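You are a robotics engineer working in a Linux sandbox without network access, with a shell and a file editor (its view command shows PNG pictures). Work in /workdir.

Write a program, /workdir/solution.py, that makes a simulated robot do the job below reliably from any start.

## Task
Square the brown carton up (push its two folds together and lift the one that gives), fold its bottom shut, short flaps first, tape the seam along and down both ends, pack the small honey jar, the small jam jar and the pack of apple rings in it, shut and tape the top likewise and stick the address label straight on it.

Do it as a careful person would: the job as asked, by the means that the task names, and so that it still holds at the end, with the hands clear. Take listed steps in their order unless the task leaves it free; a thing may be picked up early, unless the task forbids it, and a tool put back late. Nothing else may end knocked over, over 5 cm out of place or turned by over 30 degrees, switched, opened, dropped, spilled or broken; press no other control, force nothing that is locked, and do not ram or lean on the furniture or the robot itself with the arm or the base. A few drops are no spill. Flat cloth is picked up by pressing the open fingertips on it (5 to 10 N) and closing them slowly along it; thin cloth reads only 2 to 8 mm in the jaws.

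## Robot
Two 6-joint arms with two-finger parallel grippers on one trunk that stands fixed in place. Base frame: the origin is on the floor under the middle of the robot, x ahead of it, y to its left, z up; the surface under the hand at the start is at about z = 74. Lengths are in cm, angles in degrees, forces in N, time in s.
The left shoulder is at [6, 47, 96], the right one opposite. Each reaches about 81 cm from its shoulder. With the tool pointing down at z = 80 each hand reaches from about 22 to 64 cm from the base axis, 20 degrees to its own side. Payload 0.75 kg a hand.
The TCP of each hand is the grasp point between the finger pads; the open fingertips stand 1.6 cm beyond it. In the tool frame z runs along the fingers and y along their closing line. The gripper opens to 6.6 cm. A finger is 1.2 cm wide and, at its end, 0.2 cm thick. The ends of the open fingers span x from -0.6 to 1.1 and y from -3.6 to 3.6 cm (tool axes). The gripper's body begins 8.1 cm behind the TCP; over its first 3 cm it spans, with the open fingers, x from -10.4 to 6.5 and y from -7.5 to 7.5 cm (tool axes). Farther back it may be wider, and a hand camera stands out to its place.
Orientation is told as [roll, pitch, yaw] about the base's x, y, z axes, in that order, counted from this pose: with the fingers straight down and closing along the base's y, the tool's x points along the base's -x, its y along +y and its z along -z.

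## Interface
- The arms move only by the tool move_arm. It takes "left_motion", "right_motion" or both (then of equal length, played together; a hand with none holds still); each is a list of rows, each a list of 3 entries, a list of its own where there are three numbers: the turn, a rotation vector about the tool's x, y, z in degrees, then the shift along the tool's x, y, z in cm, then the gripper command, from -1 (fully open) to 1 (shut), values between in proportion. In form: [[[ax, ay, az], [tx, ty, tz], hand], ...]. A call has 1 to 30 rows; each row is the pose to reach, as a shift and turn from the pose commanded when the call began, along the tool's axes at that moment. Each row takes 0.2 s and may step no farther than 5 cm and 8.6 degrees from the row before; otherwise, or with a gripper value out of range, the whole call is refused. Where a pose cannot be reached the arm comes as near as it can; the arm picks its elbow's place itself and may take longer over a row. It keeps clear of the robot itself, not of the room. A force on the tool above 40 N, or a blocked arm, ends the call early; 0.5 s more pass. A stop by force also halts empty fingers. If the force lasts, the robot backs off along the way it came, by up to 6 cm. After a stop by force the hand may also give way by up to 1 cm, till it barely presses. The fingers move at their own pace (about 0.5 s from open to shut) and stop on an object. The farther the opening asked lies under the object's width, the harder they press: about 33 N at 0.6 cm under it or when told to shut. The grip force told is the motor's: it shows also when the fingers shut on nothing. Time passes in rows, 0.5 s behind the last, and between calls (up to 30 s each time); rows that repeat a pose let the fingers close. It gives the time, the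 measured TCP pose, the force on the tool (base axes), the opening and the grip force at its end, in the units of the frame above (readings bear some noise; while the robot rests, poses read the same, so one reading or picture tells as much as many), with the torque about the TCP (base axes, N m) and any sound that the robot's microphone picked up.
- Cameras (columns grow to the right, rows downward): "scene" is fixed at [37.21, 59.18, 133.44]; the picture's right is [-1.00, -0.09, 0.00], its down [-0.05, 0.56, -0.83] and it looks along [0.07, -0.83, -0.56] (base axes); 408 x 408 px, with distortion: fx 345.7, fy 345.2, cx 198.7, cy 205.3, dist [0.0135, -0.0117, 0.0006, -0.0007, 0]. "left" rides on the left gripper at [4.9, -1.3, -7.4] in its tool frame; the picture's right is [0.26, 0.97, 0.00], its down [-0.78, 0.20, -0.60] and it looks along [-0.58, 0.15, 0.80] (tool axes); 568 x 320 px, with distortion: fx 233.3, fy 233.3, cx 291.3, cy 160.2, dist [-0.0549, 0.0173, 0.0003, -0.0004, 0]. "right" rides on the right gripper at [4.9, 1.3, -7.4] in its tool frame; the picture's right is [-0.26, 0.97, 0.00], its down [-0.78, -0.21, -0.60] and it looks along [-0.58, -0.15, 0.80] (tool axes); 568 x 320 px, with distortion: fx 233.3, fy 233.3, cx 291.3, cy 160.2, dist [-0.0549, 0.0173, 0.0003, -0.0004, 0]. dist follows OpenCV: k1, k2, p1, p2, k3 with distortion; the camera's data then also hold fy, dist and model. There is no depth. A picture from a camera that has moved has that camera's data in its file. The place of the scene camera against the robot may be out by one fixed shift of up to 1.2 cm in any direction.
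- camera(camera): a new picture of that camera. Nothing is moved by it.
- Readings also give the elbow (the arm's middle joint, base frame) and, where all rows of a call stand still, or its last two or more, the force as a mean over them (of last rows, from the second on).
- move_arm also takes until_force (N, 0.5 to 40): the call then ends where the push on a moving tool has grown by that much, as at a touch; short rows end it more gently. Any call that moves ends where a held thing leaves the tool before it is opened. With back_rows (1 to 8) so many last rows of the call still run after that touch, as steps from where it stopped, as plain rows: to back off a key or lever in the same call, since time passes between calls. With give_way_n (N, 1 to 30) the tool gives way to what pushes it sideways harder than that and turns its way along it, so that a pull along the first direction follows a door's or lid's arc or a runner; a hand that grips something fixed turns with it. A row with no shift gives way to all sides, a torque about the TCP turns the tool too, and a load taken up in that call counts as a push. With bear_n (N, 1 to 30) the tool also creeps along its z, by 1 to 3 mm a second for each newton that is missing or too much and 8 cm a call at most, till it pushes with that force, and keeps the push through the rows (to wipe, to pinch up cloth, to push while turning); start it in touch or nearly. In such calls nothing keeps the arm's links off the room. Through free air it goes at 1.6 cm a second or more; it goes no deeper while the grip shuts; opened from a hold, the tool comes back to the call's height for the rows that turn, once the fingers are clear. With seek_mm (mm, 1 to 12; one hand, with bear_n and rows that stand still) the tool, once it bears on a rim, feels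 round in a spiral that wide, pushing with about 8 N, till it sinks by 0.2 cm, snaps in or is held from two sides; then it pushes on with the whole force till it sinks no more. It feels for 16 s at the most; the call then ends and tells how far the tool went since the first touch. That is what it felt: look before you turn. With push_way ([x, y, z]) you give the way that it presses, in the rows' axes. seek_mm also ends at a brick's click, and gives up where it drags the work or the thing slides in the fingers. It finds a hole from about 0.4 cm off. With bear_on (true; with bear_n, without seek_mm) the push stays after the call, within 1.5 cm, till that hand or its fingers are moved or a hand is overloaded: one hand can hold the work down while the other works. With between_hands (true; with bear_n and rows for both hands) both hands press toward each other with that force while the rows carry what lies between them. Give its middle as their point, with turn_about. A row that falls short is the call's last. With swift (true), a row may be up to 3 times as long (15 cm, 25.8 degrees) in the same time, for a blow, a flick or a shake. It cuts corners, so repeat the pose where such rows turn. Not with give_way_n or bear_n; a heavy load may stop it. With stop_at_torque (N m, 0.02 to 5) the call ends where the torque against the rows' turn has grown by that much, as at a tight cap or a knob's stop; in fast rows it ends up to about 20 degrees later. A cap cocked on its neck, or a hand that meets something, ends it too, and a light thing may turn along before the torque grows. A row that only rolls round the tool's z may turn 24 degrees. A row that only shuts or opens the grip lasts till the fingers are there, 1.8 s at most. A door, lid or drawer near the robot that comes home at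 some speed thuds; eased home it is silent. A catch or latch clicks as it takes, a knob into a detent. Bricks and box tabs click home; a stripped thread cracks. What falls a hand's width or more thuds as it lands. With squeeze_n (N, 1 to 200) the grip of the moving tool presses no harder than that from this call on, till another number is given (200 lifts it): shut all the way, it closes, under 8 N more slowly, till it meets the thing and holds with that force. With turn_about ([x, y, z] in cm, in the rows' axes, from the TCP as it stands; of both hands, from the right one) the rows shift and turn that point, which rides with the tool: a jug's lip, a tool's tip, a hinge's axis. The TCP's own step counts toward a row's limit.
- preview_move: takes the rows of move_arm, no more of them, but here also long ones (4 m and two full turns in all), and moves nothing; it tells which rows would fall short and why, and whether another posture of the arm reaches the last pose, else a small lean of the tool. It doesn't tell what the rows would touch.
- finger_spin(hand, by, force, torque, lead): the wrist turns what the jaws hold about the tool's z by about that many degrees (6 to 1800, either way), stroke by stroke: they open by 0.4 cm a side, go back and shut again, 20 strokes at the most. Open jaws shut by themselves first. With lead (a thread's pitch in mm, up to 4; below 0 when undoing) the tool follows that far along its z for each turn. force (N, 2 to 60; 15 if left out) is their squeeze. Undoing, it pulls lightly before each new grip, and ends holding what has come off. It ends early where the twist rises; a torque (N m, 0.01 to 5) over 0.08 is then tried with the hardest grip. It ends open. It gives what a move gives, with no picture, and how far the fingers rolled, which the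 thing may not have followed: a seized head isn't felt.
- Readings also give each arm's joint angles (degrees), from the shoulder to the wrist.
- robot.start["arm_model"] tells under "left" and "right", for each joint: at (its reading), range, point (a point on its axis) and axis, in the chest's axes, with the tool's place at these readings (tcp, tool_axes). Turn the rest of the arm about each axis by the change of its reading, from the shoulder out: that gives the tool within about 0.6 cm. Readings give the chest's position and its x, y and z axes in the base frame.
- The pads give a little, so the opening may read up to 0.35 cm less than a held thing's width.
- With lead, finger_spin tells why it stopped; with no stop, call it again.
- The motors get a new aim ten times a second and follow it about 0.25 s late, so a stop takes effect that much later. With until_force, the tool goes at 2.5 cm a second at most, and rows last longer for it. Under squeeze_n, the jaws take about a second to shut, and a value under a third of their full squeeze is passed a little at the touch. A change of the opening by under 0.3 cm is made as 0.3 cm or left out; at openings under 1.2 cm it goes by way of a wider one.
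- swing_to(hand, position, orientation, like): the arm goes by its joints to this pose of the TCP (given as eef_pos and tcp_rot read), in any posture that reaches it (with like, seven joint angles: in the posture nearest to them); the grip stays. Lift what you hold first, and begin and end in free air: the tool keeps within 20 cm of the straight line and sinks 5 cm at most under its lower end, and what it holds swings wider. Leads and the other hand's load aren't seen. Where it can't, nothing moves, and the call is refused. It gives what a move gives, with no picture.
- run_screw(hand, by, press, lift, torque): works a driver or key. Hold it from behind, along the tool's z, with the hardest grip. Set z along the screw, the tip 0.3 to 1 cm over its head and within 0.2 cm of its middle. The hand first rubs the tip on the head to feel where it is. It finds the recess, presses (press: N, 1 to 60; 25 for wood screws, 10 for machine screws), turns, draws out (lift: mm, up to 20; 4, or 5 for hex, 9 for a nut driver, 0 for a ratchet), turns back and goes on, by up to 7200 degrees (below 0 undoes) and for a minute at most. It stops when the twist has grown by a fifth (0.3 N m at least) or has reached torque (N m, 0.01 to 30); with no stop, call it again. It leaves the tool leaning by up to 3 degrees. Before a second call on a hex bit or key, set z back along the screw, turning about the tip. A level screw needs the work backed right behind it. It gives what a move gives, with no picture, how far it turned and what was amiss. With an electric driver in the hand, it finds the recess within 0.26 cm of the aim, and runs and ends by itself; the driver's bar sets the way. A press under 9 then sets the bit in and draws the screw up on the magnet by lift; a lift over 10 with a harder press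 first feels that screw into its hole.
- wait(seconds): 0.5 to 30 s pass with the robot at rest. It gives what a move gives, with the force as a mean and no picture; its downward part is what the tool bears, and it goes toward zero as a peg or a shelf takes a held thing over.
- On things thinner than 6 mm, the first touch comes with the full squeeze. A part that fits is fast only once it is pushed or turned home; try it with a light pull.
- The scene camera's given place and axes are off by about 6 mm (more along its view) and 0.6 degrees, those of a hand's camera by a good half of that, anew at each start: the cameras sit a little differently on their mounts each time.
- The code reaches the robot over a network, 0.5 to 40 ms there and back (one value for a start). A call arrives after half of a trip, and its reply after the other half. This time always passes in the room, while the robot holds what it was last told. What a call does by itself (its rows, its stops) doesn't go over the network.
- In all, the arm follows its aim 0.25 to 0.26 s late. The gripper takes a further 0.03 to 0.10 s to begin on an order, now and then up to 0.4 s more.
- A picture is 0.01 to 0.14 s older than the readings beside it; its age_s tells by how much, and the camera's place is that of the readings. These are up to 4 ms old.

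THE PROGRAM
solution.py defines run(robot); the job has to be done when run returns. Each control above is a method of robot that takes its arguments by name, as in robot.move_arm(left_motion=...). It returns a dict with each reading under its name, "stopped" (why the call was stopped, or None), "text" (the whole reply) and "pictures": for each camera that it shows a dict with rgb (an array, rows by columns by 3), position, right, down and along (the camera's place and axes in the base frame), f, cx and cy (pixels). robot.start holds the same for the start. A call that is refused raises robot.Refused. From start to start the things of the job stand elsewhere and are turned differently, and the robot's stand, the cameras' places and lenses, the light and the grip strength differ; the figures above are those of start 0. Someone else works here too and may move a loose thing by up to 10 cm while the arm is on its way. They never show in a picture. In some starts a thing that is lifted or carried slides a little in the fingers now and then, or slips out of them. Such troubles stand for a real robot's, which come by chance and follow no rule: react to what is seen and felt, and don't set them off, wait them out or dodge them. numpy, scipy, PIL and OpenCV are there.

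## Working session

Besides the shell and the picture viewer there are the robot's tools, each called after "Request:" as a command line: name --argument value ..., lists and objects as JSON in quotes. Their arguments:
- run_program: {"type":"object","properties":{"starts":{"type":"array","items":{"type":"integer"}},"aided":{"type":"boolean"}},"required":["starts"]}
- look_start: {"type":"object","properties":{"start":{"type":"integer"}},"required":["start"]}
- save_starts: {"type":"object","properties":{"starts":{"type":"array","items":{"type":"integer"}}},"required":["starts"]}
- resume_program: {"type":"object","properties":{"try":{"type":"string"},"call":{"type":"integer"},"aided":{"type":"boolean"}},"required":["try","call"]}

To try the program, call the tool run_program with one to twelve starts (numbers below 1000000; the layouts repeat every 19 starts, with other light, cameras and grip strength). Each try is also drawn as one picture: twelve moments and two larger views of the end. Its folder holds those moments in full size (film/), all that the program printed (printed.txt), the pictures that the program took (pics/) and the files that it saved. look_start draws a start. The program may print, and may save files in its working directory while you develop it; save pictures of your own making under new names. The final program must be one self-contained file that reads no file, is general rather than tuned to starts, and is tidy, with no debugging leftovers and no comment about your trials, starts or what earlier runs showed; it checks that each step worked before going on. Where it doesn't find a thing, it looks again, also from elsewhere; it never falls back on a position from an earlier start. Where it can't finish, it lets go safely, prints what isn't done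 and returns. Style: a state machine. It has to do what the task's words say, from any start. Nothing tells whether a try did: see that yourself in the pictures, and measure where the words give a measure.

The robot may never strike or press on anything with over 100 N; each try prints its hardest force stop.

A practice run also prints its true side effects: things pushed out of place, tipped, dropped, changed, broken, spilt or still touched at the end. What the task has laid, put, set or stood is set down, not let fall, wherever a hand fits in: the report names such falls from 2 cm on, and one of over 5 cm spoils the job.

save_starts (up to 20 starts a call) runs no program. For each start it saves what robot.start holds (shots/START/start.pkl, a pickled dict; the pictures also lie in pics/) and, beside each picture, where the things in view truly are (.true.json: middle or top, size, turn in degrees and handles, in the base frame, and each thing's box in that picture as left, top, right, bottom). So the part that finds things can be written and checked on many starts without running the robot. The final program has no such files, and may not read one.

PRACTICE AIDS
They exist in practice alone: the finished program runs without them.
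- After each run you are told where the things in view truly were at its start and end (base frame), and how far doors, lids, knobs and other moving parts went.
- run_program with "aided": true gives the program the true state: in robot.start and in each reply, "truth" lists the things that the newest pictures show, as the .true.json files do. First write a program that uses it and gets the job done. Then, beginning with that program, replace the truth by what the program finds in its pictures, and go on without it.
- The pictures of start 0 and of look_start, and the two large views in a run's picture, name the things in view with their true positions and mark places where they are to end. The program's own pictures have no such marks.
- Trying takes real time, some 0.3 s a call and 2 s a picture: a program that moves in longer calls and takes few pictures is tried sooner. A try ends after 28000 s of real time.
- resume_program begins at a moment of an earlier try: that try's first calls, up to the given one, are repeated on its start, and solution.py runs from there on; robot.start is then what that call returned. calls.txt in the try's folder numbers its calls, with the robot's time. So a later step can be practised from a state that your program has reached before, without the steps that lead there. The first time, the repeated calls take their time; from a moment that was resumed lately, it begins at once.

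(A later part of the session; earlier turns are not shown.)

```bash
cd /workdir && cat dev/src/f_bench.py
```

```text
# ---------------------------------------------------------------- getting about and finding things

TABLE_TOP = (pose((40, 0, TABLE - 10)), vec(60, 100, 10), 0)
FURNITURE = [(pose((-10, 0, 60)), vec(25, 70, 23.5), 1.6),  # the robot's base
             (pose((6, -47, 86)), vec(0, 0, 6), 8.5)]  # the foot of its right arm
WORK_ZONE = vec(40, -16, 82)

Hold = collections.namedtuple("Hold", "what pose least")  # what a hand holds, where it took it, and its least width


def supported(support, least=25, share=0.55):
    """Whether enough of an outline was found where the model puts it."""
    found, open_view = np.sum(support, axis=0)
    return found >= least and found >= share * open_view


def zone_round(place, span):
    return [(middle - span, middle + span) for middle in place[:2]]


def table_edge(pictures, inward, offsets, along):
    """At which of some offsets in a direction the pale table begins, judged at some places along its edge."""
    spots = along[:, None, None] * abs(np.cross(inward, Z)) + offsets[:, None] * inward + TABLE * Z
    steps, counts = 0, 10
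    for picture in pictures:
        (inner, deeper, outer), seen = picture.project(np.array([spots + way * inward for way in (0.6, 3, -0.6)]))
        shown = seen.all(0) & (picture.share("dark", inner) < 0.5)
        step = np.log((picture.sample(picture.rgb, inner) + 5) / (picture.sample(picture.rgb, outer) + 5))[..., 2]
        steps += (shown * np.clip(4 * step, -1, 1) * picture.share("pale", inner) * picture.share("pale", deeper)).sum(0)
        counts += shown.sum(0)
    if np.max(steps / counts) < 0.35:
        raise Trouble("the table's edge is not found")
    return offsets[np.argmax(steps / counts)]


def merit(result):
    """The samples of its outline that a fit has found, less those that it has missed."""
    found, open_view = np.sum(result[2], axis=0)
    return 2 * found - open_view


class Bench:
    """The robot together with what it knows of the things on the table."""

    def __init__(self, robot):
        self.rig = Rig(robot)
        self.arms = self.rig.arms
        self.eyes = Eyes(self.rig)
        self.perches = {}
        self.near_edge, self.right_edge = 20, -66  # of the table; until they are seen, those that leave the arms least room
        self.places = {}  # of the things, by name
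        self.carton = None  # the carton's place as the last step should have left it,
        self.before = None  # and as it was last seen
        self.pictures = []  # in which it was last seen
        self.doubted = None  # its place when a glance last failed to confirm it
        self.lost = set()  # things that are no longer at their places
        self.astray = set()  # goods that have slipped from a hand or are not found standing
        self.contents = []  # the solids of what is packed, in the carton's frame
        self.holds = {}  # by hand

    @property
    def lying(self):
        return len(self.carton) == 4

    @property
    def frame(self):
        """Of the lying carton the middle as it lay flat, of the standing one the middle of its rim."""
        return planar(*self.carton[:3 if self.lying else 4])

    # ------------------------------------------------------------ room to move

    def counter(self):
        """The counter that abuts the table on the right, with what stands on it, and the low stand in front of it."""
        corner = pose((self.near_edge, self.right_edge, 0))
        return [(corner @ pose((60, -30, 90)), vec(30, 30, 45), 1.5), (corner @ pose((14, -30, 60)), vec(16, 30, 30), 0)]

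    def solids(self, without=()):
        """The furniture and the things on the table. The placard that leans behind the work is taken to be just beyond them all."""
        things = [(thing, solid) for thing in THINGS if thing.name in self.places for solid in thing.solids(self.places[thing.name])]
        foot = max([70] + [M[0, 3] + abs(M[0, :3]) @ half + radius for _, (M, half, radius) in things])
        placard = pose((foot, -12, TABLE), ry(22)) @ pose((10, 0, 15)), vec(10, 36, 20), 0
        return FURNITURE + [placard] + self.counter() + [solid for thing, solid in things if thing not in without]

    def carton_solids(self):
        return [] if self.carton is None else [carton_solid(carton_model(self.carton))]

    def room(self, hand, poses, solids, gap=OPEN):
        """The least room that a hand has at some poses; six degrees of reach count as a centimetre."""
        slack = min(self.arms[hand].slack(M) for M in poses) / 6
        return slack if slack < -1 else min(slack, clearance(np.vstack([apply(M, hand_points(gap)) for M in poses]), solids))

    def travel(self, hand, way):
        other = self.arms[HANDS[hand == "left"]]
        M, joints, _ = other.chain(other.q)
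        fore = pose((joints[2] + joints[3]) / 2, aim(joints[3] - joints[2], Z + X))
        body = [(M @ pose((-3, 0, -14)), vec(10, 7.5, 6.5), 1), (M @ pose((0, 0, -3)), vec(2, 4, 4.6), 1), (fore, vec(0, 0, 15), 5)]
        self.rig.travel(hand, way, [TABLE_TOP] + self.solids() + self.carton_solids() + body)

    def open_air(self, hand, M, floor=93):
        """Whether a pose is easy to take and well above everything on the table."""
        arm = self.arms[hand]
        q, points = arm.solve(M), apply(M, hand_points())
        return (arm.margin(q) > 8 and q[4] > 20 and np.all(points > (16, -66, floor)) and points[:, 0].max() < 60
                and clearance(points, self.counter()) > 3)

    def choose_perches(self, scene):
        """For each idle hand a pose from which it sees the work without hiding it from the scene camera."""
        zone = cv2.convexHull(scene.project(grid([26, 56], [-38, 0], [TABLE, 91]))[0].astype(np.float32))
        for hand, ys in (("left", (36, 44, 52)), ("right", (-28, -34))):
            arm, options = self.arms[hand], []
            for offset in grid([-20, -10, 0, 10], ys, [22, 30, 38, 46]):
                for roll in heading(offset) + vec(40, 90, 140):
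                    M = self.eyes.viewpoint(hand, WORK_ZONE, offset, roll)
                    if self.open_air(hand, M, 98):
                        q = arm.solve(M)
                        pixels = scene.project(np.vstack([arm.body(q), np.linspace(arm.shoulder, arm.chain(q)[1][2], 12)]))[0]
                        inside = vec(*(cv2.pointPolygonTest(zone, (float(u), float(v)), True) for u, v in pixels))
                        options.append((np.maximum(inside + 12, 0).mean() + np.linalg.norm(offset) / 20 + abs(q[[3, 5]]).sum() / 300, M))
            self.perches[hand] = min(options, key=lambda option: option[0])[1]

    def perched(self, hand):
        return np.all(vec(*distance(self.arms[hand].tool, self.perches[hand])) < (5, 12))

    def park(self, *hands):
        for hand in hands:
            if not self.perched(hand):
                self.travel(hand, [self.perches[hand]])
            if self.arms[hand].jaws != OPEN:
                self.rig.go(hand, jaws=OPEN, hold=1, squeeze_n=200)

    def withdraw(self, hand):
        """Draw an empty hand back and up from whatever it touches."""
        M = self.arms[hand].tool
        if apply(M, hand_points())[:, 2].min() < 96:
            self.rig.go(hand, [M, shifted(backed(M, 2), Z), shifted(backed(M, 5), 8 * Z)], 0, step=1.5)

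    # ------------------------------------------------------------ holding

    def miss(self, hand):
        """Where a hand's fingertips are, from where they were sent."""
        arm = self.arms[hand]
        return apply(arm.tool, Z * TIP) - apply(arm.goal, Z * TIP)

    def grip(self, hand, what, squeeze, least, most):
        """Shut a hand on something of a known width."""
        self.holds[hand] = Hold(what, self.arms[hand].goal, least)
        self.rig.go(hand, jaws=0, hold=6, squeeze_n=squeeze)
        if self.arms[hand].gap > most:
            self.release(hand, OPEN)
            raise Trouble(f"the {hand} hand has not met the {what} as it should")
        self.check_grip(hand)

    def holding(self, hand):
        return hand in self.holds and self.arms[hand].gap >= self.holds[hand].least

    def check_grip(self, hand):
        if not self.holding(hand):
            raise Trouble(f"the {hand} hand, open by {self.arms[hand].gap} cm, does not hold the {self.holds[hand].what}")

    def release(self, hand, jaws):
        del self.holds[hand]
        self.rig.go(hand, jaws=min(jaws, OPEN), hold=3, squeeze_n=200)

    # ------------------------------------------------------------ looking

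    def look(self):
        """Pictures from the scene camera and from each hand that rests on its perch."""
        return [self.eyes.take(eye) for eye in ["scene"] + [hand for hand in HANDS if self.perched(hand)]]

    def views(self, hand, target, count, reach=(34, 44), side=Z, scatter=0, slant=45):
        """Pictures of a target's side from postures that differ as much as they can."""
        arm, chance, options = self.arms[hand], self.eyes.chance, []
        floor = 93 if self.carton is None or self.lying and self.carton[3] < 20 else 102
        for _ in range(900):
            offset = rz(chance.uniform(0, 360)) @ ry(chance.uniform(0, slant)) @ Z * chance.uniform(*reach)
            M = self.eyes.viewpoint(hand, target + scatter * chance.uniform((-1, -1, 0), (1, 1, 0)), offset, chance.uniform(0, 360))
            if unit(offset) @ side > 0.4 and self.open_air(hand, M, floor):
                options.append((M, arm.solve(M) * (2, 1, 1, 1, 1.5, 0.4)))
        chosen = options[:1]
        while 0 < len(chosen) < count:
            chosen.append(max(options, key=lambda option: min(np.linalg.norm(option[1] - q) for _, q in chosen)))
        pictures = []
        for M, _ in sorted(chosen, key=lambda option: option[1][5]):
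            self.travel(hand, [M])
            pictures.append(self.eyes.take(hand))
        return pictures

    def find_flat(self, pictures):
        """The place of the flat carton, or None."""
        place, _, support = max((fit(CARTON, lying_carton, place, (3, 3, 8), pictures, reaches=(22, 14, 9, 6, 4, 3))
                                 for place in search(CARTON, lying_carton, ((30, 66), (-40, 10)), range(-150, -29, 10), pictures)), key=merit)
        return place if supported(support, 50) else None

    def fit_carton(self, guess):
        if len(guess) == 4:
            return fit(CARTON, lying_carton, guess, (2, 2, 5, 10), self.pictures)
        guess = np.r_[guess[:3], RIM_ON_BOTTOM if on_bottom(guess) else RIM_ON_FLAPS, guess[4:]]
        return fit(CARTON, standing_carton, guess, (2, 2, 5, 0.15, 3, 10, 10, 10, 10), self.pictures)

    def match_carton(self):
        """The best fit of the carton: it is as the last step should have left it, or as before, or somewhere around."""
        guesses = [self.carton] + ([] if np.array_equal(self.carton, self.before) else [self.before])
        best = max(map(self.fit_carton, guesses), key=merit)
        if supported(best[2], share=0.7):
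            return best
        if self.lying:
            guesses += [np.r_[self.carton[:3], corner] for corner in (2, 25, 50, 90) if abs(corner - self.carton[3]) > 12]
        starts = [np.r_[start, guess[3:]] for guess in guesses
                  for start in search(CARTON, lambda place: carton_model(np.r_[place, guess[3:]]), zone_round(guess, 15),
                                      guess[2] + np.arange(-90, 90, 15), self.pictures, 2)]
        return max(best, *map(self.fit_carton, starts), key=merit)

    def find_carton(self):
        """Renew the carton's place. If it does not show, and the hands are idle, they look for it from other sides."""
        self.pictures = self.look()
        place, _, support = self.match_carton()
        if not supported(support) and all(map(self.perched, HANDS)):
            self.pictures = []
            for hand in HANDS:
                self.pictures += self.views(hand, vec(*self.carton[:2], 82), 2)
                self.park(hand)
            place, _, support = self.match_carton()
        if not supported(support):
            raise Trouble("the carton is not found")
        if len(place) > 4 and not -160 < place[2] < 20:
            place = np.r_[place[:2], wrap(place[2] + 70, 180) - 70, place[3:5], np.roll(place[5:], 2)]
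        self.carton, self.before = place, place.copy()

    def confirm_carton(self, leeway=1.2):
        """See by a glance that the carton is as it should be. A doubt that a good look has laid to rest is not raised again."""
        self.pictures = self.look()
        place, _, support = self.fit_carton(self.carton)
        off = np.any(abs(place - self.carton)[:4] > vec(1, 1, 4, 6) * leeway) or not supported(support, 0, 0.45)
        known = self.doubted is not None and len(self.doubted) == len(place) and np.all(abs(self.doubted - self.carton)[:4] < (0.7, 0.7, 2, 5))
        if off and support[:, 1].sum() > 40 and not known:
            self.doubted = self.carton.copy()
            raise Trouble("the carton is not as it should be")

    def approach(self, hand, way):
        """Bring a hand to the start of a way at the carton, which may have been moved meanwhile."""
        self.travel(hand, way)
        self.confirm_carton()

    def gone(self, thing):
        """Whether the latest pictures show that a thing is no longer at its place."""
        before = self.places[thing.name]
        pictures = self.unhidden(self.pictures, before)
        if not pictures:
            return False
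        place, _, support = fit(thing.parts, thing.model, before, (1, 1, 5, 0.1), pictures, reaches=(6, 4, 3))
        shares = [found / open_view for found, open_view in support if open_view >= 12]
        return bool(shares) and (max(shares) < 0.55 or np.linalg.norm(place[:2] - before[:2]) > 1.5)

    def unhidden(self, pictures, place):
        """Those pictures in which the carton does not stand in the way to a place."""
        target = vec(*place[:2], TABLE + 5)
        solids = carton_panels(carton_model(self.carton)) if self.in_carton(place) else self.carton_solids()
        return [picture for picture in pictures if not solids or clearance(np.linspace(target, picture.pose[:3, 3], 40), solids) > 1.5]

    def in_carton(self, place):
        return self.carton is not None and on_bottom(self.carton) and np.all(abs(apply(inverse(self.frame), (*place[:2], 0))[:2]) < (10, 7))

    def refine(self, thing, place, pictures, spread=(1.5, 1.5, 10, 0.4), reaches=(9, 6, 4, 3, 3)):
        """The thing's place near the given one, how well the pictures show it there, and their support."""
        pictures = self.unhidden(pictures, place) or pictures
        place, _, support = fit(thing.parts, thing.model, place, spread, pictures, reaches=reaches)
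        alike = np.mean([likeness(picture, thing.parts, thing.model(place), np.zeros((1, 3))) for picture in pictures])
        return place, max(alike, 0) * support[:, 0].sum(), support

    def best_match(self, thing, zone, pictures):
        """The place in a zone at which the pictures best show a thing, and how well they do. No two goods share a place."""
        others = [self.places[name] for name in set(PACKING) & set(self.places) - self.lost - {thing.name}]
        taken = [place[:2] for place in others + [apply(self.frame, M[:3, 3]) for M, _, _ in self.contents] if thing.name in PACKING]

        def best(starts):
            options = (self.refine(thing, np.r_[start, thing.foot], pictures) for start in starts)
            return max(((place, quality * all(np.linalg.norm(place[:2] - spot) > 4 for spot in taken)) for place, quality, _ in options),
                       key=lambda option: option[1])

        place = best(thing.likely_places(zone, pictures, len(taken)))[0]
        return best(place[:3] + rz(place[2]) @ shift for shift in (0 * X, 2.5 * X, -2.5 * X, 2.5 * Y, -2.5 * Y, 180 * Z))

    def find_things(self, things, hand):
        """Look for things where they were last or where such things stand, then all over the table."""
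        missing = list(things)
        for attempt in range(3):
            known = [self.places[thing.name][:2] for thing in missing if thing.name in self.places]
            target = np.mean(known or np.transpose(missing[0].zone), axis=0)
            pictures = [self.eyes.take("scene")] + self.views(hand, vec(*target, 78), 4, (32 + 4 * attempt, 40 + 4 * attempt))
            for thing in list(missing):
                zone = zone_round(self.places[thing.name], 15) if thing.name in self.places else thing.zone
                place, quality = self.best_match(thing, WHOLE_TABLE if attempt == 2 else zone, pictures)
                if quality > thing.quality:
                    self.places[thing.name] = place
                    self.lost.discard(thing.name)
                    missing.remove(thing)
            self.park(hand)
            if not missing:
                return
        self.astray |= {thing.name for thing in missing} & set(PACKING) & set(self.places)
        raise Trouble("not found: " + ", ".join(thing.name for thing in missing))

    def best_kind(self, kinds, zone, pictures):
        """Of the ways in which a thing may lie, the one that the pictures best show in a zone; its place, and whether to believe it."""
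        kind, place, quality = max(((kind, *self.best_match(kind, zone, pictures)) for kind in kinds), key=lambda option: option[2])
        return kind, place, quality > kind.quality

    def find_fallen(self, kinds, hand):
        """Look all around where a thing fell, then closely at the likeliest spot. Returns which of its kinds lies there."""
        place = self.places[kinds[0].name]
        for span, count in ((32, 7), (5, 4)):
            pictures = [self.eyes.take("scene")] + self.views(hand, vec(*place[:2], 78), count, scatter=span / 2)
            zone = [np.clip(ends, *limits) for ends, limits in zip(zone_round(place, span), WHOLE_TABLE)]
            kind, place, found = self.best_kind(kinds, zone, pictures)
        if not found:
            raise Trouble(f"the fallen {kind.name} is not found")
        self.places[kind.name] = place
        return kind

    def close_look(self, thing, hand):
        """Renew a thing's place from the hand that hovers over it. Returns by how much that moves it."""
        before = self.places[thing.name]
        pictures = [self.eyes.take("scene"), self.eyes.take(hand)]
        place, _, support = self.refine(thing, before, pictures, (1, 1, 5, 0.1), (14, 9, 6, 4, 3))
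        if not supported(support[-1:], 7, 0.6 if thing is JAM else 0.35):  # any pale edge passes for a white lid
            self.find_things([thing], hand)
            raise Trouble(f"the {thing.name} had to be looked for anew")
        self.places[thing.name] = place
        return planar(*place) @ inverse(planar(*before))

    def tape_seen(self):
        """For spots along the tape's track, from the near wall over the top to the far wall: whether they differ from the card beside them."""
        track = np.r_[-13.3, -11.6, np.linspace(-9, 9, 10), 11.6, 13.3]
        u = np.clip(track, -10.35, 10.35)
        spots = np.stack(np.broadcast_arrays(u[:, None], vec(-4.2, -1, 1, 4.2), (CARD + abs(u) - abs(track))[:, None]), -1)
        normals = np.where((abs(track) > 10.35)[:, None], np.sign(u)[:, None] * X, Z)
        contrast = np.zeros(len(track))
        for picture in self.pictures:
            pixels, seen = picture.project(apply(self.frame, spots))
            rays = apply(inverse(self.frame), picture.pose[:3, 3]) - spots[:, 0]
            facing = (rays * normals).sum(1) > 0.12 * np.linalg.norm(rays, axis=1)
            light = np.log(picture.sample(picture.rgb, pixels) + 5)
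            light -= light.mean(2, keepdims=True)
            differences = np.linalg.norm(light[:, [1, 2]] - light[:, [0, 3]], axis=2).min(1)
            contrast = np.maximum(contrast, differences * (facing & seen.all(1) & (picture.share("dark", pixels).max(1) < 0.5)))
        return contrast
```

```bash
cd /workdir && sed -n 420,740p dev/src/g_job.py
```

```text
        if self.miss("left")[2] > 1 or self.carton[LONGS].min() < 75:
            raise Trouble("the flaps do not lie flat")
        self.before[LONGS] = 46
        return "take_gun"

    def grip_gun(self):
        """Grip the lying gun by its handle, close to the roll."""
        arm = self.arms["right"]

        def grip_pose():
            q = arm.solve(planar(*self.places[GUN.name]) @ pose(2.9 * Z) @ GUN_GRIP, None if self.perched("right") else arm.q)
            return arm.forward(np.r_[q[:5], np.clip(q[5] - arm.offset[5], -171, 171) + arm.offset[5]])

        self.park("right")
        M = grip_pose()
        self.travel("right", [backed(M, 10), M])
        self.close_look(GUN, "right")
        M = grip_pose()
        self.rig.go("right", [backed(M, 6), M], jaws=4.6, step=1.5)
        self.grip("right", GUN.name, 15, 1.7, 2.9)
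        return M

    def take_gun(self):
        """Lift the gun; it swings down between the fingertips until its handle rests against the hand."""
        M = self.grip_gun()
        ahead = M[:3, 0]
        top = shifted(M, 25 * Z + 6 * ahead)
        self.rig.go("right", [shifted(M, 13 * Z + 4 * ahead), top], 3 * Z, step=1)
        self.rig.go("right", about(top[:3, 3], np.cross(Z, ahead), -25) @ top)
        self.rig.go("right", hold=6, squeeze_n=200)
        self.gun_held = gun_in_hand(HANGING)
        self.rig.glide("right", self.frame @ gun_at(17, 8, 0) @ inverse(self.gun_held))
        self.check_grip("right")
        return "tape"

    def see_gun(self):
        """Renew how the gun sits in the hand."""
        pictures, M = [self.eyes.take("scene"), self.eyes.take("right")], self.arms["right"].tool
        seat, _, support = fit(GUN.parts, lambda seat: [M @ gun_in_hand(seat) @ pose(-2.9 * Z)] * len(GUN.parts), HANGING,
                               (8, 1.5, 0.3, 1, 1.5), pictures, reaches=(40, 25, 16, 10, 8, 6))
        if not supported(support[-1:]):
            raise Trouble("the tape gun does not hang as it should")
        self.gun_held = gun_in_hand(seat)

    def roll(self, stages, step=0.5, shift=(0, 0), **options):
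        """Take the gun through some stages of its stroke, shifted along u and z."""
        F, poses, loads = self.frame, [], []
        for u, z, tilt, along, up in stages:
            G = F @ gun_at(u + shift[0], z + shift[1], tilt)
            M, push = G @ inverse(self.gun_held), F[:3, :3] @ (along, 0, up)
            torque = np.cross(apply(G, NOSE) - M[:3, 3], push) + np.cross(apply(G, 2 * X) - M[:3, 3], 3 * Z)
            poses.append(M)
            loads.append(np.r_[push + 3 * Z, torque / 100])
        self.rig.go("right", poses, loads, step=step, turn=4, **options)

    def roller(self):
        return apply(inverse(self.frame) @ self.arms["right"].tool @ self.gun_held, NOSE)

    def climb_far_wall(self):
        """Feel for the far wall, roll up it until the roller gives way over its edge, and feel for the top. Returns how both lie shifted."""
        self.roll(ON_WALL[:1], 0.4)
        shift = (0, 0)
        for _ in range(2):
            self.roll(ON_WALL[1:], 0.4, shift, hold=3)
            wall = self.roller()[0]
            shift = (np.clip(wall - 11.4, -1, 0.5), 0)
        if self.arms["right"].gap > 2.55:
            raise Trouble("the tape gun has twisted between the fingers")
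        self.roll(UP_WALL, 0.5, shift)
        for z in (1.3, 2, 2.7):
            self.roll([(11.3, z, -65, -5, 4)], 0.5, shift)
            if self.roller()[0] < wall - 0.65:
                break
        self.roll(ONTO_TOP[:1], 0.5, shift)
        for _ in range(2):
            self.roll(ONTO_TOP[1:], 0.5, shift, hold=2)
            shift = (shift[0], np.clip(self.roller()[2] - 1.1, -1.4, 0))
        return shift

    def descend_near_wall(self):
        """Roll over the near edge and down the wall. A roller that stays behind on the edge is taken over it again, lower."""
        for lower in (0, 0.7, 1.4):
            self.roll(OVER_EDGE, 0.3, (-lower / 2, -lower))
            inward = np.clip(self.roller()[0] + 11.4, 0, 0.7)
            self.roll(DOWN_WALL[:2], 0.3, (inward, -lower))
            if self.roller()[2] < -1.4 - lower:
                break
        self.roll(DOWN_WALL[2:], 0.3, (inward, 0))

    def tape(self):
        """Run the tape up the far end, along the seam and down the near end, and cut it."""
        F = self.frame
        self.roll(TO_WALL[:1], 1.5)
        self.see_gun()
        self.roll(TO_WALL, 1.5)
        self.rig.heard.clear()
        shift = self.climb_far_wall()
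        self.roll(ALONG_TOP[:2], 0.5, shift)
        if "rip" not in self.rig.heard:
            raise Trouble("no tape is heard to unwind")
        self.strips, self.fresh_tape = self.strips + 1, True
        self.rig.go("left", shifted(self.arms["left"].goal, 4 * Z), 0, step=1)
        self.rig.go("left", [F @ side_hold(4), F @ side_hold(1.2)], jaws=0)
        self.rig.go("left", F @ side_hold(0.6), -16 * Z, step=0.5)
        self.roll(ALONG_TOP[2:], 0.5, (0, shift[1] / 2))
        self.descend_near_wall()
        self.roll(CUT)
        self.roll(AWAY, 1.5)
        return "return_gun"

    def laying_way(self, place):
        """The way on which the gun's nose is set down and the gun is laid at a place. One that hangs freely is swung forward for that."""
        G = planar(*place)
        M = G @ inverse(planar(*self.places[GUN.name])) @ self.holds["right"].pose
        ahead, length = M[:3, 0] * np.sign(M[:3, 0] @ G[:3, 0]), 15.3 - apply(inverse(G), M[:3, 3])[0]
        return [shifted(about(apply(M, TIP * Z), np.cross(ahead, Z), self.gun_fallen * angle / 2) @ M,
                        ahead * (length - length * cos(angle) + 2.9 * sin(angle)) + Z * (length * sin(angle) + 2.9 * cos(angle) - 2.9))
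                for angle in range(72 if self.gun_fallen else 56, -1, -8)]

    def lay_gun_down(self):
        """Lay the gun back where it lay at first, or as near to that as the carton leaves room."""
        solids = self.carton_solids() + self.counter()

        def cost(place):
            off = np.linalg.norm(place - self.gun_home)
            return off / 10 + (off > 3.5) + 9 * any(np.linalg.norm(place - other) < 6 for other in self.barred)

        def rooms(place):
            yield clearance(apply(planar(*place) @ pose(2.9 * Z), GUN_POINTS), solids)
            yield clearance(np.vstack([apply(M, hand_points(4.6)) for M in self.laying_way(place)]), solids)

        place, _ = best_of(self.gun_home + np.pad(grid([-6, -3, -1.5, 0, 1.5], np.arange(-21, 1, 1.5), [0]), ((0, 0), (0, 1))), cost, rooms, 1.2)
        way = self.laying_way(place)
        self.rig.glide("right", shifted(way[0], 6 * Z), force=3 * Z)
        self.barred.append(place)
        self.rig.go("right", way, [0.4 * rest * Z for rest in range(len(way))][::-1], step=1)
        self.places[GUN.name], self.barred = place, []
        self.release("right", 4.6)
        self.rig.go("right", backed(way[-1], 10))

    def return_gun(self):
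        """Take both hands off the carton and put the gun back."""
        F, M, (u, w, z) = self.frame, self.arms["right"].tool, self.roller()
        beside = abs(u) < 20 and abs(w) < 10 and not self.gun_fallen
        if beside and z < 6:
            away = max(14 - abs(u), 0) * np.sign(u) * F[:3, 0] * (z < 0.5)
            self.rig.go("right", [shifted(M, away), shifted(M, away + (7 - z) * Z)], 3 * Z, step=1.5)
        self.withdraw("left")
        self.park("left")
        if beside:
            self.roll([(max(u, -10), 10, 0, 0, 0), (18, 10, 0, 0, 0)], 2.5)
        self.lay_gun_down()
        self.park("right")
        return "assess"

    def best_handle_grip(self, place):
        """Where along its handle, and with what lean, the fallen gun is best taken at a place; and the room for that and for its way home."""
        G, solids = self.gun_kind.model(place)[0], self.around(GUN)

        def rooms(option):
            yield clearance(np.linspace((*place[:2], 80), (*self.gun_home[:2], 80)), solids) - 2.5
            M = handle_grip(G, *option)
            yield self.room("right", [M, backed(M, 6)], solids + self.gun_kind.solids(place)[:-1], 4.6)

        return best_of(itertools.product((-9, -10.5, -12, -13.5), range(-45, 46, 15)),
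                       lambda option: abs(option[0] + 10.5) / 10 + abs(option[1]) / 60, rooms, 2.5)

    def fetch_gun(self):
        """Lift the fallen gun by the end of its handle. It then hangs straight down, and can be laid back right side up."""
        gun = self.gun_kind = self.find_fallen(FALLEN_GUNS, "right")
        place = self.places[GUN.name]
        if gun in GUNS_ON_EDGE:
            return "topple_gun"
        if gun is GUN_ON_PLATE and np.all(abs(wrap(place - self.gun_home)[:3]) < (3, 3, 15)):
            self.gun_fallen = False
            self.park("right")
            return "assess"
        G, ((along, lean), room) = gun.model(place)[0], self.best_handle_grip(place)
        if room < -0.3:
            return "drag_gun"
        M, above = handle_grip(G, along, lean), shifted(handle_grip(G, along, 0), -along * G[:3, 0] + (16 - along) * Z)
        top, _ = best_of([shifted(above, share * vec(*(self.gun_home - place)[:2], 0)) for share in np.linspace(0, 1, 9)],
                         lambda top: distance(top, above)[0] / 20, lambda top: [self.room("right", [top], self.around(GUN), 2.3)], 2)
        self.travel("right", [backed(M, 10), M, top])
        M = self.close_look(gun, "right") @ M
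        self.rig.go("right", [backed(M, 6), M], jaws=4.6, step=1.5)
        self.grip("right", GUN.name, 15, 1.7, 2.9)
        self.holds["right"] = self.holds["right"]._replace(pose=handle_grip(planar(*self.places[GUN.name]), along, 0))
        self.rig.go("right", [shifted(M, 6 * Z), top], 3 * Z, step=1)
        return "return_gun"

    def drag_gun(self):
        """Press the fingertips on the fallen gun's roll and slide it to where its handle is free."""
        place, solids = self.places[GUN.name], self.around(GUN)
        G, below = self.gun_kind.model(place)[0], [TABLE_TOP, self.gun_kind.solids(place)[-1]]
        hub, outline = vec(*apply(G, (3.4, 0.85, 2.9))[:2], TABLE + 5.4), apply(G, np.vstack([GUN_POINTS, NOSE]) + 2.9 * Z)
        ahead, now = unit((hub - self.arms["right"].shoulder) * (1, 1, 0)), min(clearance(outline, solids), 1)
        options = [tip(hub + 0.6 * sin(lean) * Z, leaning(lean, rz(turn) @ ahead, rz(turn) @ ahead * side))
                   for lean in (0, 15, 30, 40, 48, 56) for turn in (0, -50, 50) for side in (-1, 1)]
        M, _ = best_of(options, lambda M: 1 + M[2, 2], lambda M: [self.room("right", [M, backed(M, 6)], solids + below, HALF_OPEN)], 1)

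        def rooms(shift):
            yield (outline + shift)[:, 0].min() - self.near_edge + 3
            yield 2 + 3 * (min(clearance(outline + s * shift, solids) for s in np.linspace(0.1, 1, 6)) - now)
            yield self.room("right", [shifted(M, s * shift) for s in np.linspace(0, 1, 6)], solids, HALF_OPEN) + 1
            yield self.best_handle_grip(place + np.r_[shift, 0])[1]

        shift, room = best_of(grid(range(-20, 21, 4), range(-24, 25, 4), [0]), lambda shift: np.linalg.norm(shift) / 25, rooms, 2)
        if room < 0:
            raise Trouble("there is no room to fetch the tape gun")
        way = [M, shifted(M, shift)]
        self.travel("right", [backed(M, 9)] + way)
        self.rig.go("right", backed(M, 1.5), jaws=HALF_OPEN)
        self.rig.go("right", M, -12 * Z, step=0.5)
        self.rig.go("right", way, -12 * Z + 5 * unit(shift), step=1)
        self.places[GUN.name] = place + np.r_[shift, 0]
        self.rig.go("right", [backed(way[-1], 1), backed(way[-1], 9)], 0)
        return "fetch_gun"

    def topple_gun(self):
        """Tip the gun that has come to stand on its edge over, to a side where it has room. A push that rises does not slide it."""
        place, solids = self.places[GUN.name], self.around(GUN)
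        G = self.gun_kind.model(place)[0]
        axle = apply(G, (3.4, 0.85, 2.9))
        outward = unit((axle - self.arms["right"].shoulder) * (1, 1, 0))

        def pushing(side, camera, lean):
            return [tip(axle + side * along * G[:3, 2] + height * Z, leaning(lean, outward, camera * G[:3, 0] * (1, 1, 0)))
                    for along, height in ((-6, 14), (-6, 1), (-4.5, 1), (2, 4.6), (6, 5), (6, 10))]

        def rooms(option):
            beyond, way = axle + 9 * option[0] * G[:3, 2], pushing(*option)
            yield min(clearance(beyond[None], solids), beyond[0] - self.near_edge - 2) / 3
            yield self.room("right", way[:2], self.gun_kind.solids(place), 0) + 1
            yield self.room("right", way, solids, 0)

        option, room = best_of(itertools.product((1, -1), (1, -1), (0, 12, 24, 36)), lambda option: option[2] / 40, rooms, 2)
        if room < 0:
            raise Trouble("there is no room to tip the tape gun over")
        self.travel("right", pushing(*option))
        self.rig.go("right", pushing(*option), jaws=0, step=0.7)
        self.park("right")
        return "assess"

    def check_tape(self):
        """See whether the tape lies all along the seam and down both ends; if not, another strip is laid."""
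        for hand, end in zip(HANDS, (-1, 1)):
            self.pictures += self.views(hand, apply(self.frame, (10 * end, 0, 0)), 1, (30, 40), end * self.frame[:3, 0])
            self.park(hand)
        seen, self.fresh_tape = self.tape_seen() > 0.1, False
        if seen.all() or self.strips > 2 and seen[2:-2].all():
            self.taped, self.strips = self.taped + 1, 0
        else:
            print("check_tape: the tape is incomplete")
        return "assess"

    # ------------------------------------------------------------ turning the carton over

    def turn_over(self):
        """Take the carton by two opposite edges and roll it half a turn about that diagonal."""
        start = self.frame @ pose(-6 * Z)
        self.spot, _ = self.work_spot(RIM_ON_BOTTOM)
        solids, ends = self.solids(), dict(zip(HANDS, (-1, 1)))

        def carton(x, y, yaw, z, roll):
            return pose((x, y, z), rz(yaw) @ from_rotvec(unit(X - Y) * roll))

        def rooms(place):
            B = carton(*place, TABLE + 6.1, 180)
            yield clearance(apply(B, grid([-10.4, 0, 10.4], [-7.4, 0, 7.4], [0, 6])), solids) - 1
            yield min(self.room(hand, [B @ corner_grip(end, -47, away) for away in (0, 4)], solids) for hand, end in ends.items())

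        landing, _ = best_of(grid(np.arange(36, 45), np.arange(-26, -7), range(-60, -19, 5)),
                             lambda place: 0.03 * np.linalg.norm((place - (*self.spot[:2], -35)) * (1, 1, 0.3)), rooms, 2)

        def carry(stages, squeeze=12, lead=0.0, **options):
            """The far-reaching left arm has little strength to spare; where it leads, the right one helps to lift it."""
            self.rig.move({hand: ([shifted(B @ corner_grip(end, pitch), -end * lead * Z) for B, pitch in stages],
                                  [-squeeze * end * B[:3, :3] @ unit((10.35, -7.35, 0)) for B, _ in stages], None)
                           for hand, end in ends.items()}, insist=True, **options)
            if np.linalg.norm(np.subtract(*(apply(self.arms[hand].tool, TIP * Z) for hand in HANDS))) < 17.8:
                raise Trouble("the carton is not between the hands")

        aloft = [(carton(39, -15, -45, 98, roll), 0) for roll in range(0, 181, 30)]
        for hand, end in ends.items():
            self.travel(hand, [shifted(start @ corner_grip(end, 40, 4), 10 * Z), start @ corner_grip(end, 40)] + [B @ corner_grip(end, 0) for B, _ in aloft[::3]])
        self.confirm_carton()
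        self.rig.move({hand: (start @ corner_grip(end, 40, 3.4), 0, OPEN) for hand, end in ends.items()})
        self.rig.move({hand: (start @ corner_grip(end, 40), 0, OPEN) for hand, end in ends.items()}, step=1)
        carry([(start, 40)], 10, hold=1)
        carry([(shifted(start, 1.3 * Z), 40), (shifted(start, 5 * Z), 32)], 10, 1.3, step=0.7, turn=2)
        carry(aloft[:1], step=1, turn=2)
        self.carton = np.r_[landing - (0, 0, 90), RIM_ON_BOTTOM, 90, np.zeros(4)]
        carry(aloft)
        down = carton(*landing, TABLE + 6.1, 180)
        carry([(shifted(down, 7 * Z), -40), (shifted(down, 2 * Z), -47)], step=1, turn=2)
        carry([(shifted(down, -0.5 * Z), -47)], step=0.5)
        self.rig.move({hand: (None, 0, None) for hand in HANDS})
        self.rig.move({hand: ([down @ corner_grip(end, -47, 4), shifted(down @ corner_grip(end, -47, 5), 14 * Z)], 0, None) for hand, end in ends.items()})
        self.park(*HANDS)
        return "assess"

    def flap_grip(self, place):
        """The right hand on the near long flap of the carton that stands at a place."""
        return planar(*place, self.carton[3]) @ tip(vec(0, -7.175 + 4 * sin(self.carton[NEAR_LONG]), 4), aim(-Z, X))

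    def slide_carton(self, place):
        """Take the standing carton by a long flap and bring it to a place."""
        way = [self.flap_grip(stage) for stage in np.linspace(self.carton[:3], place, 5)]
        self.approach("right", [backed(way[0], 9)] + way)
        self.rig.go("right", way[0], jaws=5.3)
        self.grip("right", "carton", 200, 0.05, 0.8)
        self.rig.go("right", [shifted(M, 0.3 * Z) for M in way] + way[-1:], step=1.5, turn=4)
        self.carton[:3] = place
        self.release("right", 4.3)
        self.rig.go("right", backed(way[-1], 9))
        self.park("right")

    def turn_round(self):
        self.slide_carton(self.spot)
        return "assess"
```

```bash
cd /workdir && sed -n 740,1050p dev/src/g_job.py
```

```text
        return "assess"

    # ------------------------------------------------------------ packing

    def best_grasp(self, hand, thing, place, lean, solids):
        """The best pose in which a hand takes a thing that stands at a place, and the room that it leaves."""
        top, outward = vec(*place[:2], place[3] + PACKING[thing.name].height), heading(place[:2] - self.arms[hand].shoulder[:2])

        def taking(yaw):
            return grasp(top, yaw, lean, 3 if hand == "left" else 2.2)

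        yaw, room = best_of(place[2] + vec(0, 180) if thing is PACK else range(-180, 180, 15), lambda yaw: abs(wrap(yaw - outward)) / 900,
                            lambda yaw: [self.room(hand, [taking(yaw), backed(taking(yaw), 4)], solids)], 1.5)
        return taking(yaw), room

    def around(self, *things):
        return self.solids(things) + self.carton_solids()

    def choose_good(self):
        """Choose the first of the goods that the right hand reaches or is handed with ease, or else the easiest.

        A carton that leaves too little room for handing them over is moved aside, if possible while it is empty.
        """
        def rooms(option):
            thing, state = option
            if state == "put_in":
                yield self.best_grasp("right", thing, self.places[thing.name], self.slot(thing).lean, self.around(thing))[1]
            else:
                yield self.relay(thing)[-1] - 0.3

        options = [(thing, state) for thing in GOODS if thing.name not in [*self.packed, *self.astray] for state in ("put_in", "hand_over")]
        (self.good, state), room = best_of(options, lambda option: 0, rooms, 0.6)
        if room < -0.3 or not self.packed and self.relay(PACK, GOODS)[-1] < 0.8:
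            spot, room_there = self.work_spot(RIM_ON_BOTTOM, self.spot[1] - 3)
            if room_there > 1:
                self.spot = spot
                return "turn_round"
        if room < -0.3:
            raise Trouble("there is no room to take the goods")
        return state

    def pick(self, hand, thing, M, onward):
        """Grip one of the goods in a pose that is corrected from close by."""
        good = PACKING[thing.name]
        self.travel(hand, [backed(M, 9), M] + onward)
        self.rig.go(hand, backed(M, 4.5), step=1.5)
        M = self.close_look(thing, hand) @ M
        self.rig.go(hand, [backed(M, 4), M], step=1)
        if self.miss(hand)[2] > 1.3:
            raise Trouble(f"the {hand} hand is held up on its way to the {thing.name}")
        self.grip(hand, thing.name, good.squeeze, good.width - 0.8, good.width + 0.6)
        return M

    def free_spots(self, thing, xs, ys, yaws, gone=()):
        """Places at which a thing stands wholly on the board or wholly beside it."""
        board, outline = inverse(planar(*self.places[BOARD.name])), np.vstack([part.points[::4] for part in thing.parts])
        solids, spots = self.around(thing, BOARD, *gone), []
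        for place in grid(xs, ys, yaws):
            points = apply(planar(*place), outline)
            beyond = (abs(apply(board, points)[:, :2]) - (5, 10)).max(1)
            if beyond.max() < 0.5 or beyond.min() > 0.8:
                spots.append((np.r_[place, thing.foot if beyond.max() < 0.5 else TABLE], min(points[:, 0].min() - self.near_edge - 0.5, clearance(points, solids))))
        return spots

    def relay(self, thing, gone=()):
        """How the left hand best moves a thing into the right hand's reach: the spot, both poses, and the room left."""
        good, solids = self.slot(thing), self.around(thing, *gone)
        picks = {lean: self.best_grasp("left", thing, self.places[thing.name], lean, solids) for lean in (0, -12, 12, -24, 24, -34, 34)}
        spots = self.free_spots(thing, np.arange(29.5, 48, 1.5), np.arange(-14, 12, 1.5), range(-90, 90, 20) if thing is PACK else [0], gone)

        def placing(spot):
            return max(((lean, *self.best_grasp("left", thing, spot, lean, solids)) for lean in picks if picks[lean][1] > 0),
                       key=lambda option: min(option[2], picks[option[0]][1]) - abs(option[0]) / 100, default=(0, None, -9))

        def rooms(option):
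            spot, room = option
            yield room
            yield self.best_grasp("right", thing, spot, good.lean, solids)[1] - 0.1
            lean, _, room = placing(spot)
            yield min(room, picks[lean][1])

        (spot, _), room = best_of(spots, lambda option: np.hypot(option[0][0] - 34, option[0][1]) / 40, rooms, 1.3)
        lean, N, _ = placing(spot)
        return spot, picks[lean][0], N, room

    def carry_over(self, hand, thing, M, N):
        """Take a thing in one pose of a hand and set it down in another. Returns the first as it was corrected."""
        M = self.pick(hand, thing, M, self.arms[hand].glide_way(shifted(M, 9 * Z), shifted(N, 9 * Z)) + [N])
        self.rig.go(hand, shifted(M, 9 * Z), 1.5 * Z)
        self.check_grip(hand)
        self.rig.glide(hand, shifted(N, 9 * Z))
        self.rig.go(hand, shifted(N, 1.5 * Z))
        self.rig.go(hand, shifted(N, -0.3 * Z), 0, step=0.5)
        self.check_grip(hand)
        self.release(hand, OPEN)
        self.rig.go(hand, backed(N, 9))
        return M

    def hand_over(self):
        """Bring the chosen thing, with the left hand, to where the right hand reaches it."""
        thing = self.good
        spot, M, N, _ = self.relay(thing)
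        turn = heading((N @ inverse(self.carry_over("left", thing, M, N)))[:3, 0])
        self.places[thing.name] = np.r_[spot[:2], wrap(self.places[thing.name][2] + turn), spot[3]]
        self.park("left")
        return "assess"

    def find_good(self):
        """Look for one of the goods that has gone astray. It may have fallen into the carton, or stand or lie on the table."""
        thing = self.good = next(thing for thing in GOODS if thing.name in self.astray)
        kinds, hand = [thing, TOPPLED[thing]], HANDS[int(self.places[thing.name][1] < -5)]
        pictures = self.views("right", vec(*self.carton[:2], 78), 4, (36, 44), scatter=3, slant=8)
        self.park("right")
        kind, place, found = self.best_kind(kinds, zone_round(self.carton, 9), pictures)
        if found and self.in_carton(place):
            self.note_packed(kind, inverse(self.frame) @ kind.model(place)[0])
            self.disturbed = True
        else:
            kind = self.find_fallen(kinds, hand)
            self.park(hand)
            if kind is not thing:
                return "stand_jar"
        self.astray.discard(thing.name)
        self.lost.discard(thing.name)
        return "assess"

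    def jar_picks(self, lying, leans):
        """The best few ways to take the jar that lies at a pose: the hand, its pose in the jar's frame, and the room."""
        solids, picks = self.around(self.good) + [TABLE_TOP], []
        for hand, lean, camera in itertools.product(HANDS, leans, (1, -1)):
            grips = [jar_grip(lean, camera, roll) for roll in (0, -15, 15)]
            H, room = best_of(grips, lambda H: abs(H[1, 2]), lambda H: [self.room(hand, [lying @ H, backed(lying @ H, 6), shifted(lying @ H, 9 * Z)], solids)], 1)
            if room > -0.6:
                picks.append((hand, H, room + 0.6))
        return sorted(picks, key=lambda pick: -pick[2])[:4]

    def jar_move(self, lying, picks, ends):
        """Of some picks and some poses for the jar to end in, the pair with most room, if that will do."""
        solids = self.around(self.good) + [TABLE_TOP]

        def rooms(option):
            (hand, H, room), end = option
            yield room
            room = self.room(hand, [end @ H, backed(end @ H, 7), shifted(end @ H, 9 * Z)], solids) + 0.6
            yield room
            if room > 0:
                yield self.room(hand, self.arms[hand].glide_way(shifted(lying @ H, 9 * Z), shifted(end @ H, 9 * Z)), solids)

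        option, room = best_of(itertools.product(picks, ends), lambda option: np.linalg.norm(option[1][:2, 3] - (lying[:2, 3] + (36, 0)) / 2) / 30, rooms, 1)
        return option if room > 0 else None

    def stand_jar(self):
        """Take a jar that lies on its side and stand it where it can be taken again. One that is hemmed in is first laid in the open."""
        jar, toppled = self.good, TOPPLED[self.good]
        if jar is PACK:
            raise Trouble("the pack of apple rings lies on its face, too wide for the jaws")
        spots = self.free_spots(jar, np.arange(30, 58, 3), np.arange(-50, 25, 3), [0])
        later = self.solids([jar]) + [carton_solid(standing_carton(np.r_[self.spot, self.carton[3:]]))]

        def handy(spot):
            return any(self.best_grasp(hand, jar, spot, lean, later)[1] > 0.5 for hand, lean in (("right", PACKING[jar.name].lean), ("left", 0), ("left", 24)))

        upright = [planar(*spot) @ pose(R=rz(yaw)) for spot, room in spots if room > 1 and handy(spot) for yaw in range(0, 360, 30)]

        def standing_up(lying):
            return self.jar_move(lying, self.jar_picks(lying, (45, 55, 63)), upright)

        lying = toppled.model(self.places[jar.name])[0]
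        move = standing_up(lying)
        if move is None:
            picks, clear = self.jar_picks(lying, range(60, 136, 15)), sorted((-room, *spot) for spot, room in spots if room > 3 and spot[3] == TABLE)
            moves = (self.jar_move(lying, picks, toppled.model((x, y, yaw))[:1]) for _, x, y, *_ in clear[:30] for yaw in range(0, 360, 45))
            move = next((move for move in moves if move and standing_up(move[1])), None)
        if move is None:
            return "make_way"
        (hand, H, _), end = move
        self.carry_over(hand, toppled, lying @ H, end @ H)
        self.places[jar.name] = np.r_[end[:2, 3], 0, TABLE]
        self.park(hand)
        return "find_good"

    def make_way(self):
        """Give room to a jar that cannot be taken where it lies: pack the other goods first, then slide the carton away from it."""
        if set(PACKING) - {*self.packed, *self.astray} and self.visits["make_way"] < 6:
            return "choose_good"
        outline, solids = carton_points(carton_model(self.carton)), self.solids([self.good])
        jar = TOPPLED[self.good].solids(self.places[self.good.name])

        def rooms(shift):
            yield self.carton[0] + shift[0] - self.near_edge - 5
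            yield (clearance(outline + shift, jar) - 3) / 4
            yield clearance(outline + shift / 3, jar) - clearance(outline, jar) + 2
            yield min(clearance(outline + share * shift, solids) for share in (0.4, 0.7, 1)) + 1
            yield self.room("right", [self.flap_grip(self.carton[:3] + shift)], solids)

        shift, room = best_of(grid(range(-6, 17, 2), range(-16, 17, 2), [0]), lambda shift: np.linalg.norm(shift) / 50, rooms, 2)
        if room < 0 or not shift.any():
            raise Trouble(f"there is no room to stand the {self.good.name} up")
        self.slide_carton(self.carton[:3] + shift)
        return "assess"

    def note_packed(self, thing, M):
        """Note that a thing is in the carton, at a pose in the carton's frame."""
        self.contents += [(M @ pose(middle), vec(*half), radius) for middle, half, radius in thing.shapes]
        self.packed.append(thing.name)
        del self.places[thing.name]

    def slot(self, thing):
        """How a thing goes into the carton: as planned, or else beside what has fallen in."""
        good, F = PACKING[thing.name], self.frame
        if not self.disturbed:
            return good
        outline = np.vstack([part.points[::2] for part in thing.parts])
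        solids = [panel for panel in carton_panels(carton_model(self.carton)) if panel[0][2, 3] > TABLE + 2]
        solids += [(F @ M, half, radius) for M, half, radius in self.contents]

        def rooms(option):
            yield clearance(apply(F @ packed_foot(option), outline), solids)
            yield self.room("right", [F @ packed_grasp(option)], solids, good.width + 1.2) + 0.5

        options = [good] + [good._replace(u=u, w=w, yaw=yaw, lean=lean, tilt=tilt) for u, w, yaw in grid(range(-7, 8), range(-4, 5), (-8, 0, 8))
                            for lean in (-4, 4, 12) for tilt in (-10, 0, 10)]
        option, room = best_of(options, lambda option: np.hypot(option.u - good.u, option.w - good.w) / 40, rooms, 0.5)
        if room < -0.3:
            raise Trouble(f"there is no room in the carton for the {thing.name}")
        return option

    def put_in(self):
        """Stand the chosen thing in the carton with the right hand."""
        thing = self.good
        good, F, arm = self.slot(thing), self.frame, self.arms["right"]
        M, _ = self.best_grasp("right", thing, self.places[thing.name], good.lean, self.around(thing))
        inside = F @ packed_grasp(good)
        above = F @ grasp(vec(good.u / 2, good.w / 2, 9.5 + good.height), good.yaw + 90, good.lean, 2.2)

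        def lifted(M):
            return [about(M[:3, 3] + height * Z, np.cross(M[:3, 3] - arm.shoulder, Z), tilt) @ shifted(M, height * Z) for height, tilt in ((6, 0), (19, 18))]

        M = self.pick("right", thing, M, lifted(M) + arm.glide_way(lifted(M)[-1], above) + [inside])
        self.rig.go("right", lifted(M), 1.5 * Z)
        self.check_grip("right")
        self.rig.glide("right", above)
        self.confirm_carton()
        self.rig.go("right", [blend(shifted(above, -12 * Z), shifted(inside, 6 * Z), 0.7), shifted(inside, 2 * Z)], step=1.5)
        self.rig.go("right", shifted(inside, -0.3 * Z), 0, step=0.5)
        self.check_grip("right")
        self.note_packed(thing, packed_foot(good._replace(tilt=0)))
        self.release("right", arm.gap + 1.2)
        self.rig.go("right", [backed(inside, 4), backed(inside, 15)], step=1.5)
        self.park("right")
        return "assess"

    # ------------------------------------------------------------ labelling

    def take_label(self):
        """Pinch the label's free end and draw it off the feeder."""
        self.find_things([FEEDER], "left")
        L = planar(*self.places[FEEDER.name]) @ pose(7.5 * Z, rz(90))
        M, N, back = L @ LABEL_PINCH, self.frame @ LABEL_SPOT @ LABEL_PINCH, -L[:3, 0]
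        self.travel("left", [shifted(M, 5 * back + 2 * Z), M, shifted(N, 8 * Z), N])
        self.rig.go("left", shifted(M, 4 * back), jaws=3, hold=1)
        self.rig.go("left", M, step=0.7, hold=1)
        self.rig.go("left", jaws=0, hold=6)
        self.rig.go("left", [shifted(M, 4 * back + Z), shifted(M, 9 * back + 2 * Z)], step=0.5)
        self.rig.go("left", shifted(M, 9 * back + 12 * Z))
        self.rig.glide("left", shifted(N, 9 * Z))
        return "stick_label"

    def see_label(self):
        """How the label has shifted and turned between the left fingertips."""
        pinch = self.arms["left"].tool @ inverse(LABEL_PINCH) @ pose(-3.3 * X)
        seat, _, support = fit(LABEL, lambda seat: [pinch @ pose((*seat[:2], 0), rz(seat[2]) @ ry(seat[3])) @ pose(3.3 * X)], (0, 0, 0, 30),
                               (0.7, 0.7, 6, 8), self.pictures, reaches=(9, 6, 4, 3, 3))
        return pose(-3.3 * X) @ planar(*seat[:3], 0) @ pose(3.3 * X) if supported(support) else np.eye(4)

    def stick_label(self):
        """Lay the label on the top, far end first, and press it down."""
        self.find_carton()
        target = self.frame @ LABEL_SPOT
        N, ahead = target @ inverse(self.see_label()) @ LABEL_PINCH, target[:3, 0]
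        self.rig.go("left", [shifted(N, height * Z + ahead * (8.1 - np.sqrt(8.1 ** 2 - min(height, 3.5) ** 2))) for height in (6, 4, 2.5, 1.2, 0.3)], step=0.5)
        self.travel("right", [target @ label_press(1, 5), target @ label_press(-4, 0)])
        self.rig.go("right", target @ label_press(1, 1), jaws=3, hold=1)
        self.dab(target, [3.8, 2.2, 0.6])
        self.rig.go("left", jaws=1.5, hold=2)
        self.rig.go("left", shifted(N, 0.3 * Z - 4 * ahead), step=0.5)
        self.rig.go("left", shifted(N, 8 * Z - 9 * ahead))
        self.park("left")
        self.dab(target, [-1, -2.5, -4])
        self.withdraw("right")
        self.park("right")
        return "check_label"

    def dab(self, target, spots):
        """Press the right fingertips on some spots of the label, and leave them on the last."""
        stages = [stage for x in spots for stage in ((x, 1, 0), (x, 0, 0), (x, 0, 6), (x, 0, 6), (x, 0, 0), (x, 1, 0))][:-2]
        M = self.arms["right"].goal
        self.rig.go("right", [shifted(M, Z)] + [target @ label_press(x, height) for x, height, _ in stages], [0 * Z] + [-push * Z for *_, push in stages], step=0.8)

    def check_label(self):
        self.find_carton()
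        place, _, support = fit(LABEL, lambda place: [self.frame @ LABEL_SPOT @ planar(*place, 0)], (0, 0, 0), (2, 2, 8), self.pictures)
        if not supported(support):
            raise Trouble("the label is not on the carton")
        print(f"The label lies {abs(place[2]):.0f} degrees off the seam's direction.")
        self.labelled = True
        return "assess"


def run(robot):
    Job(robot).run()
```

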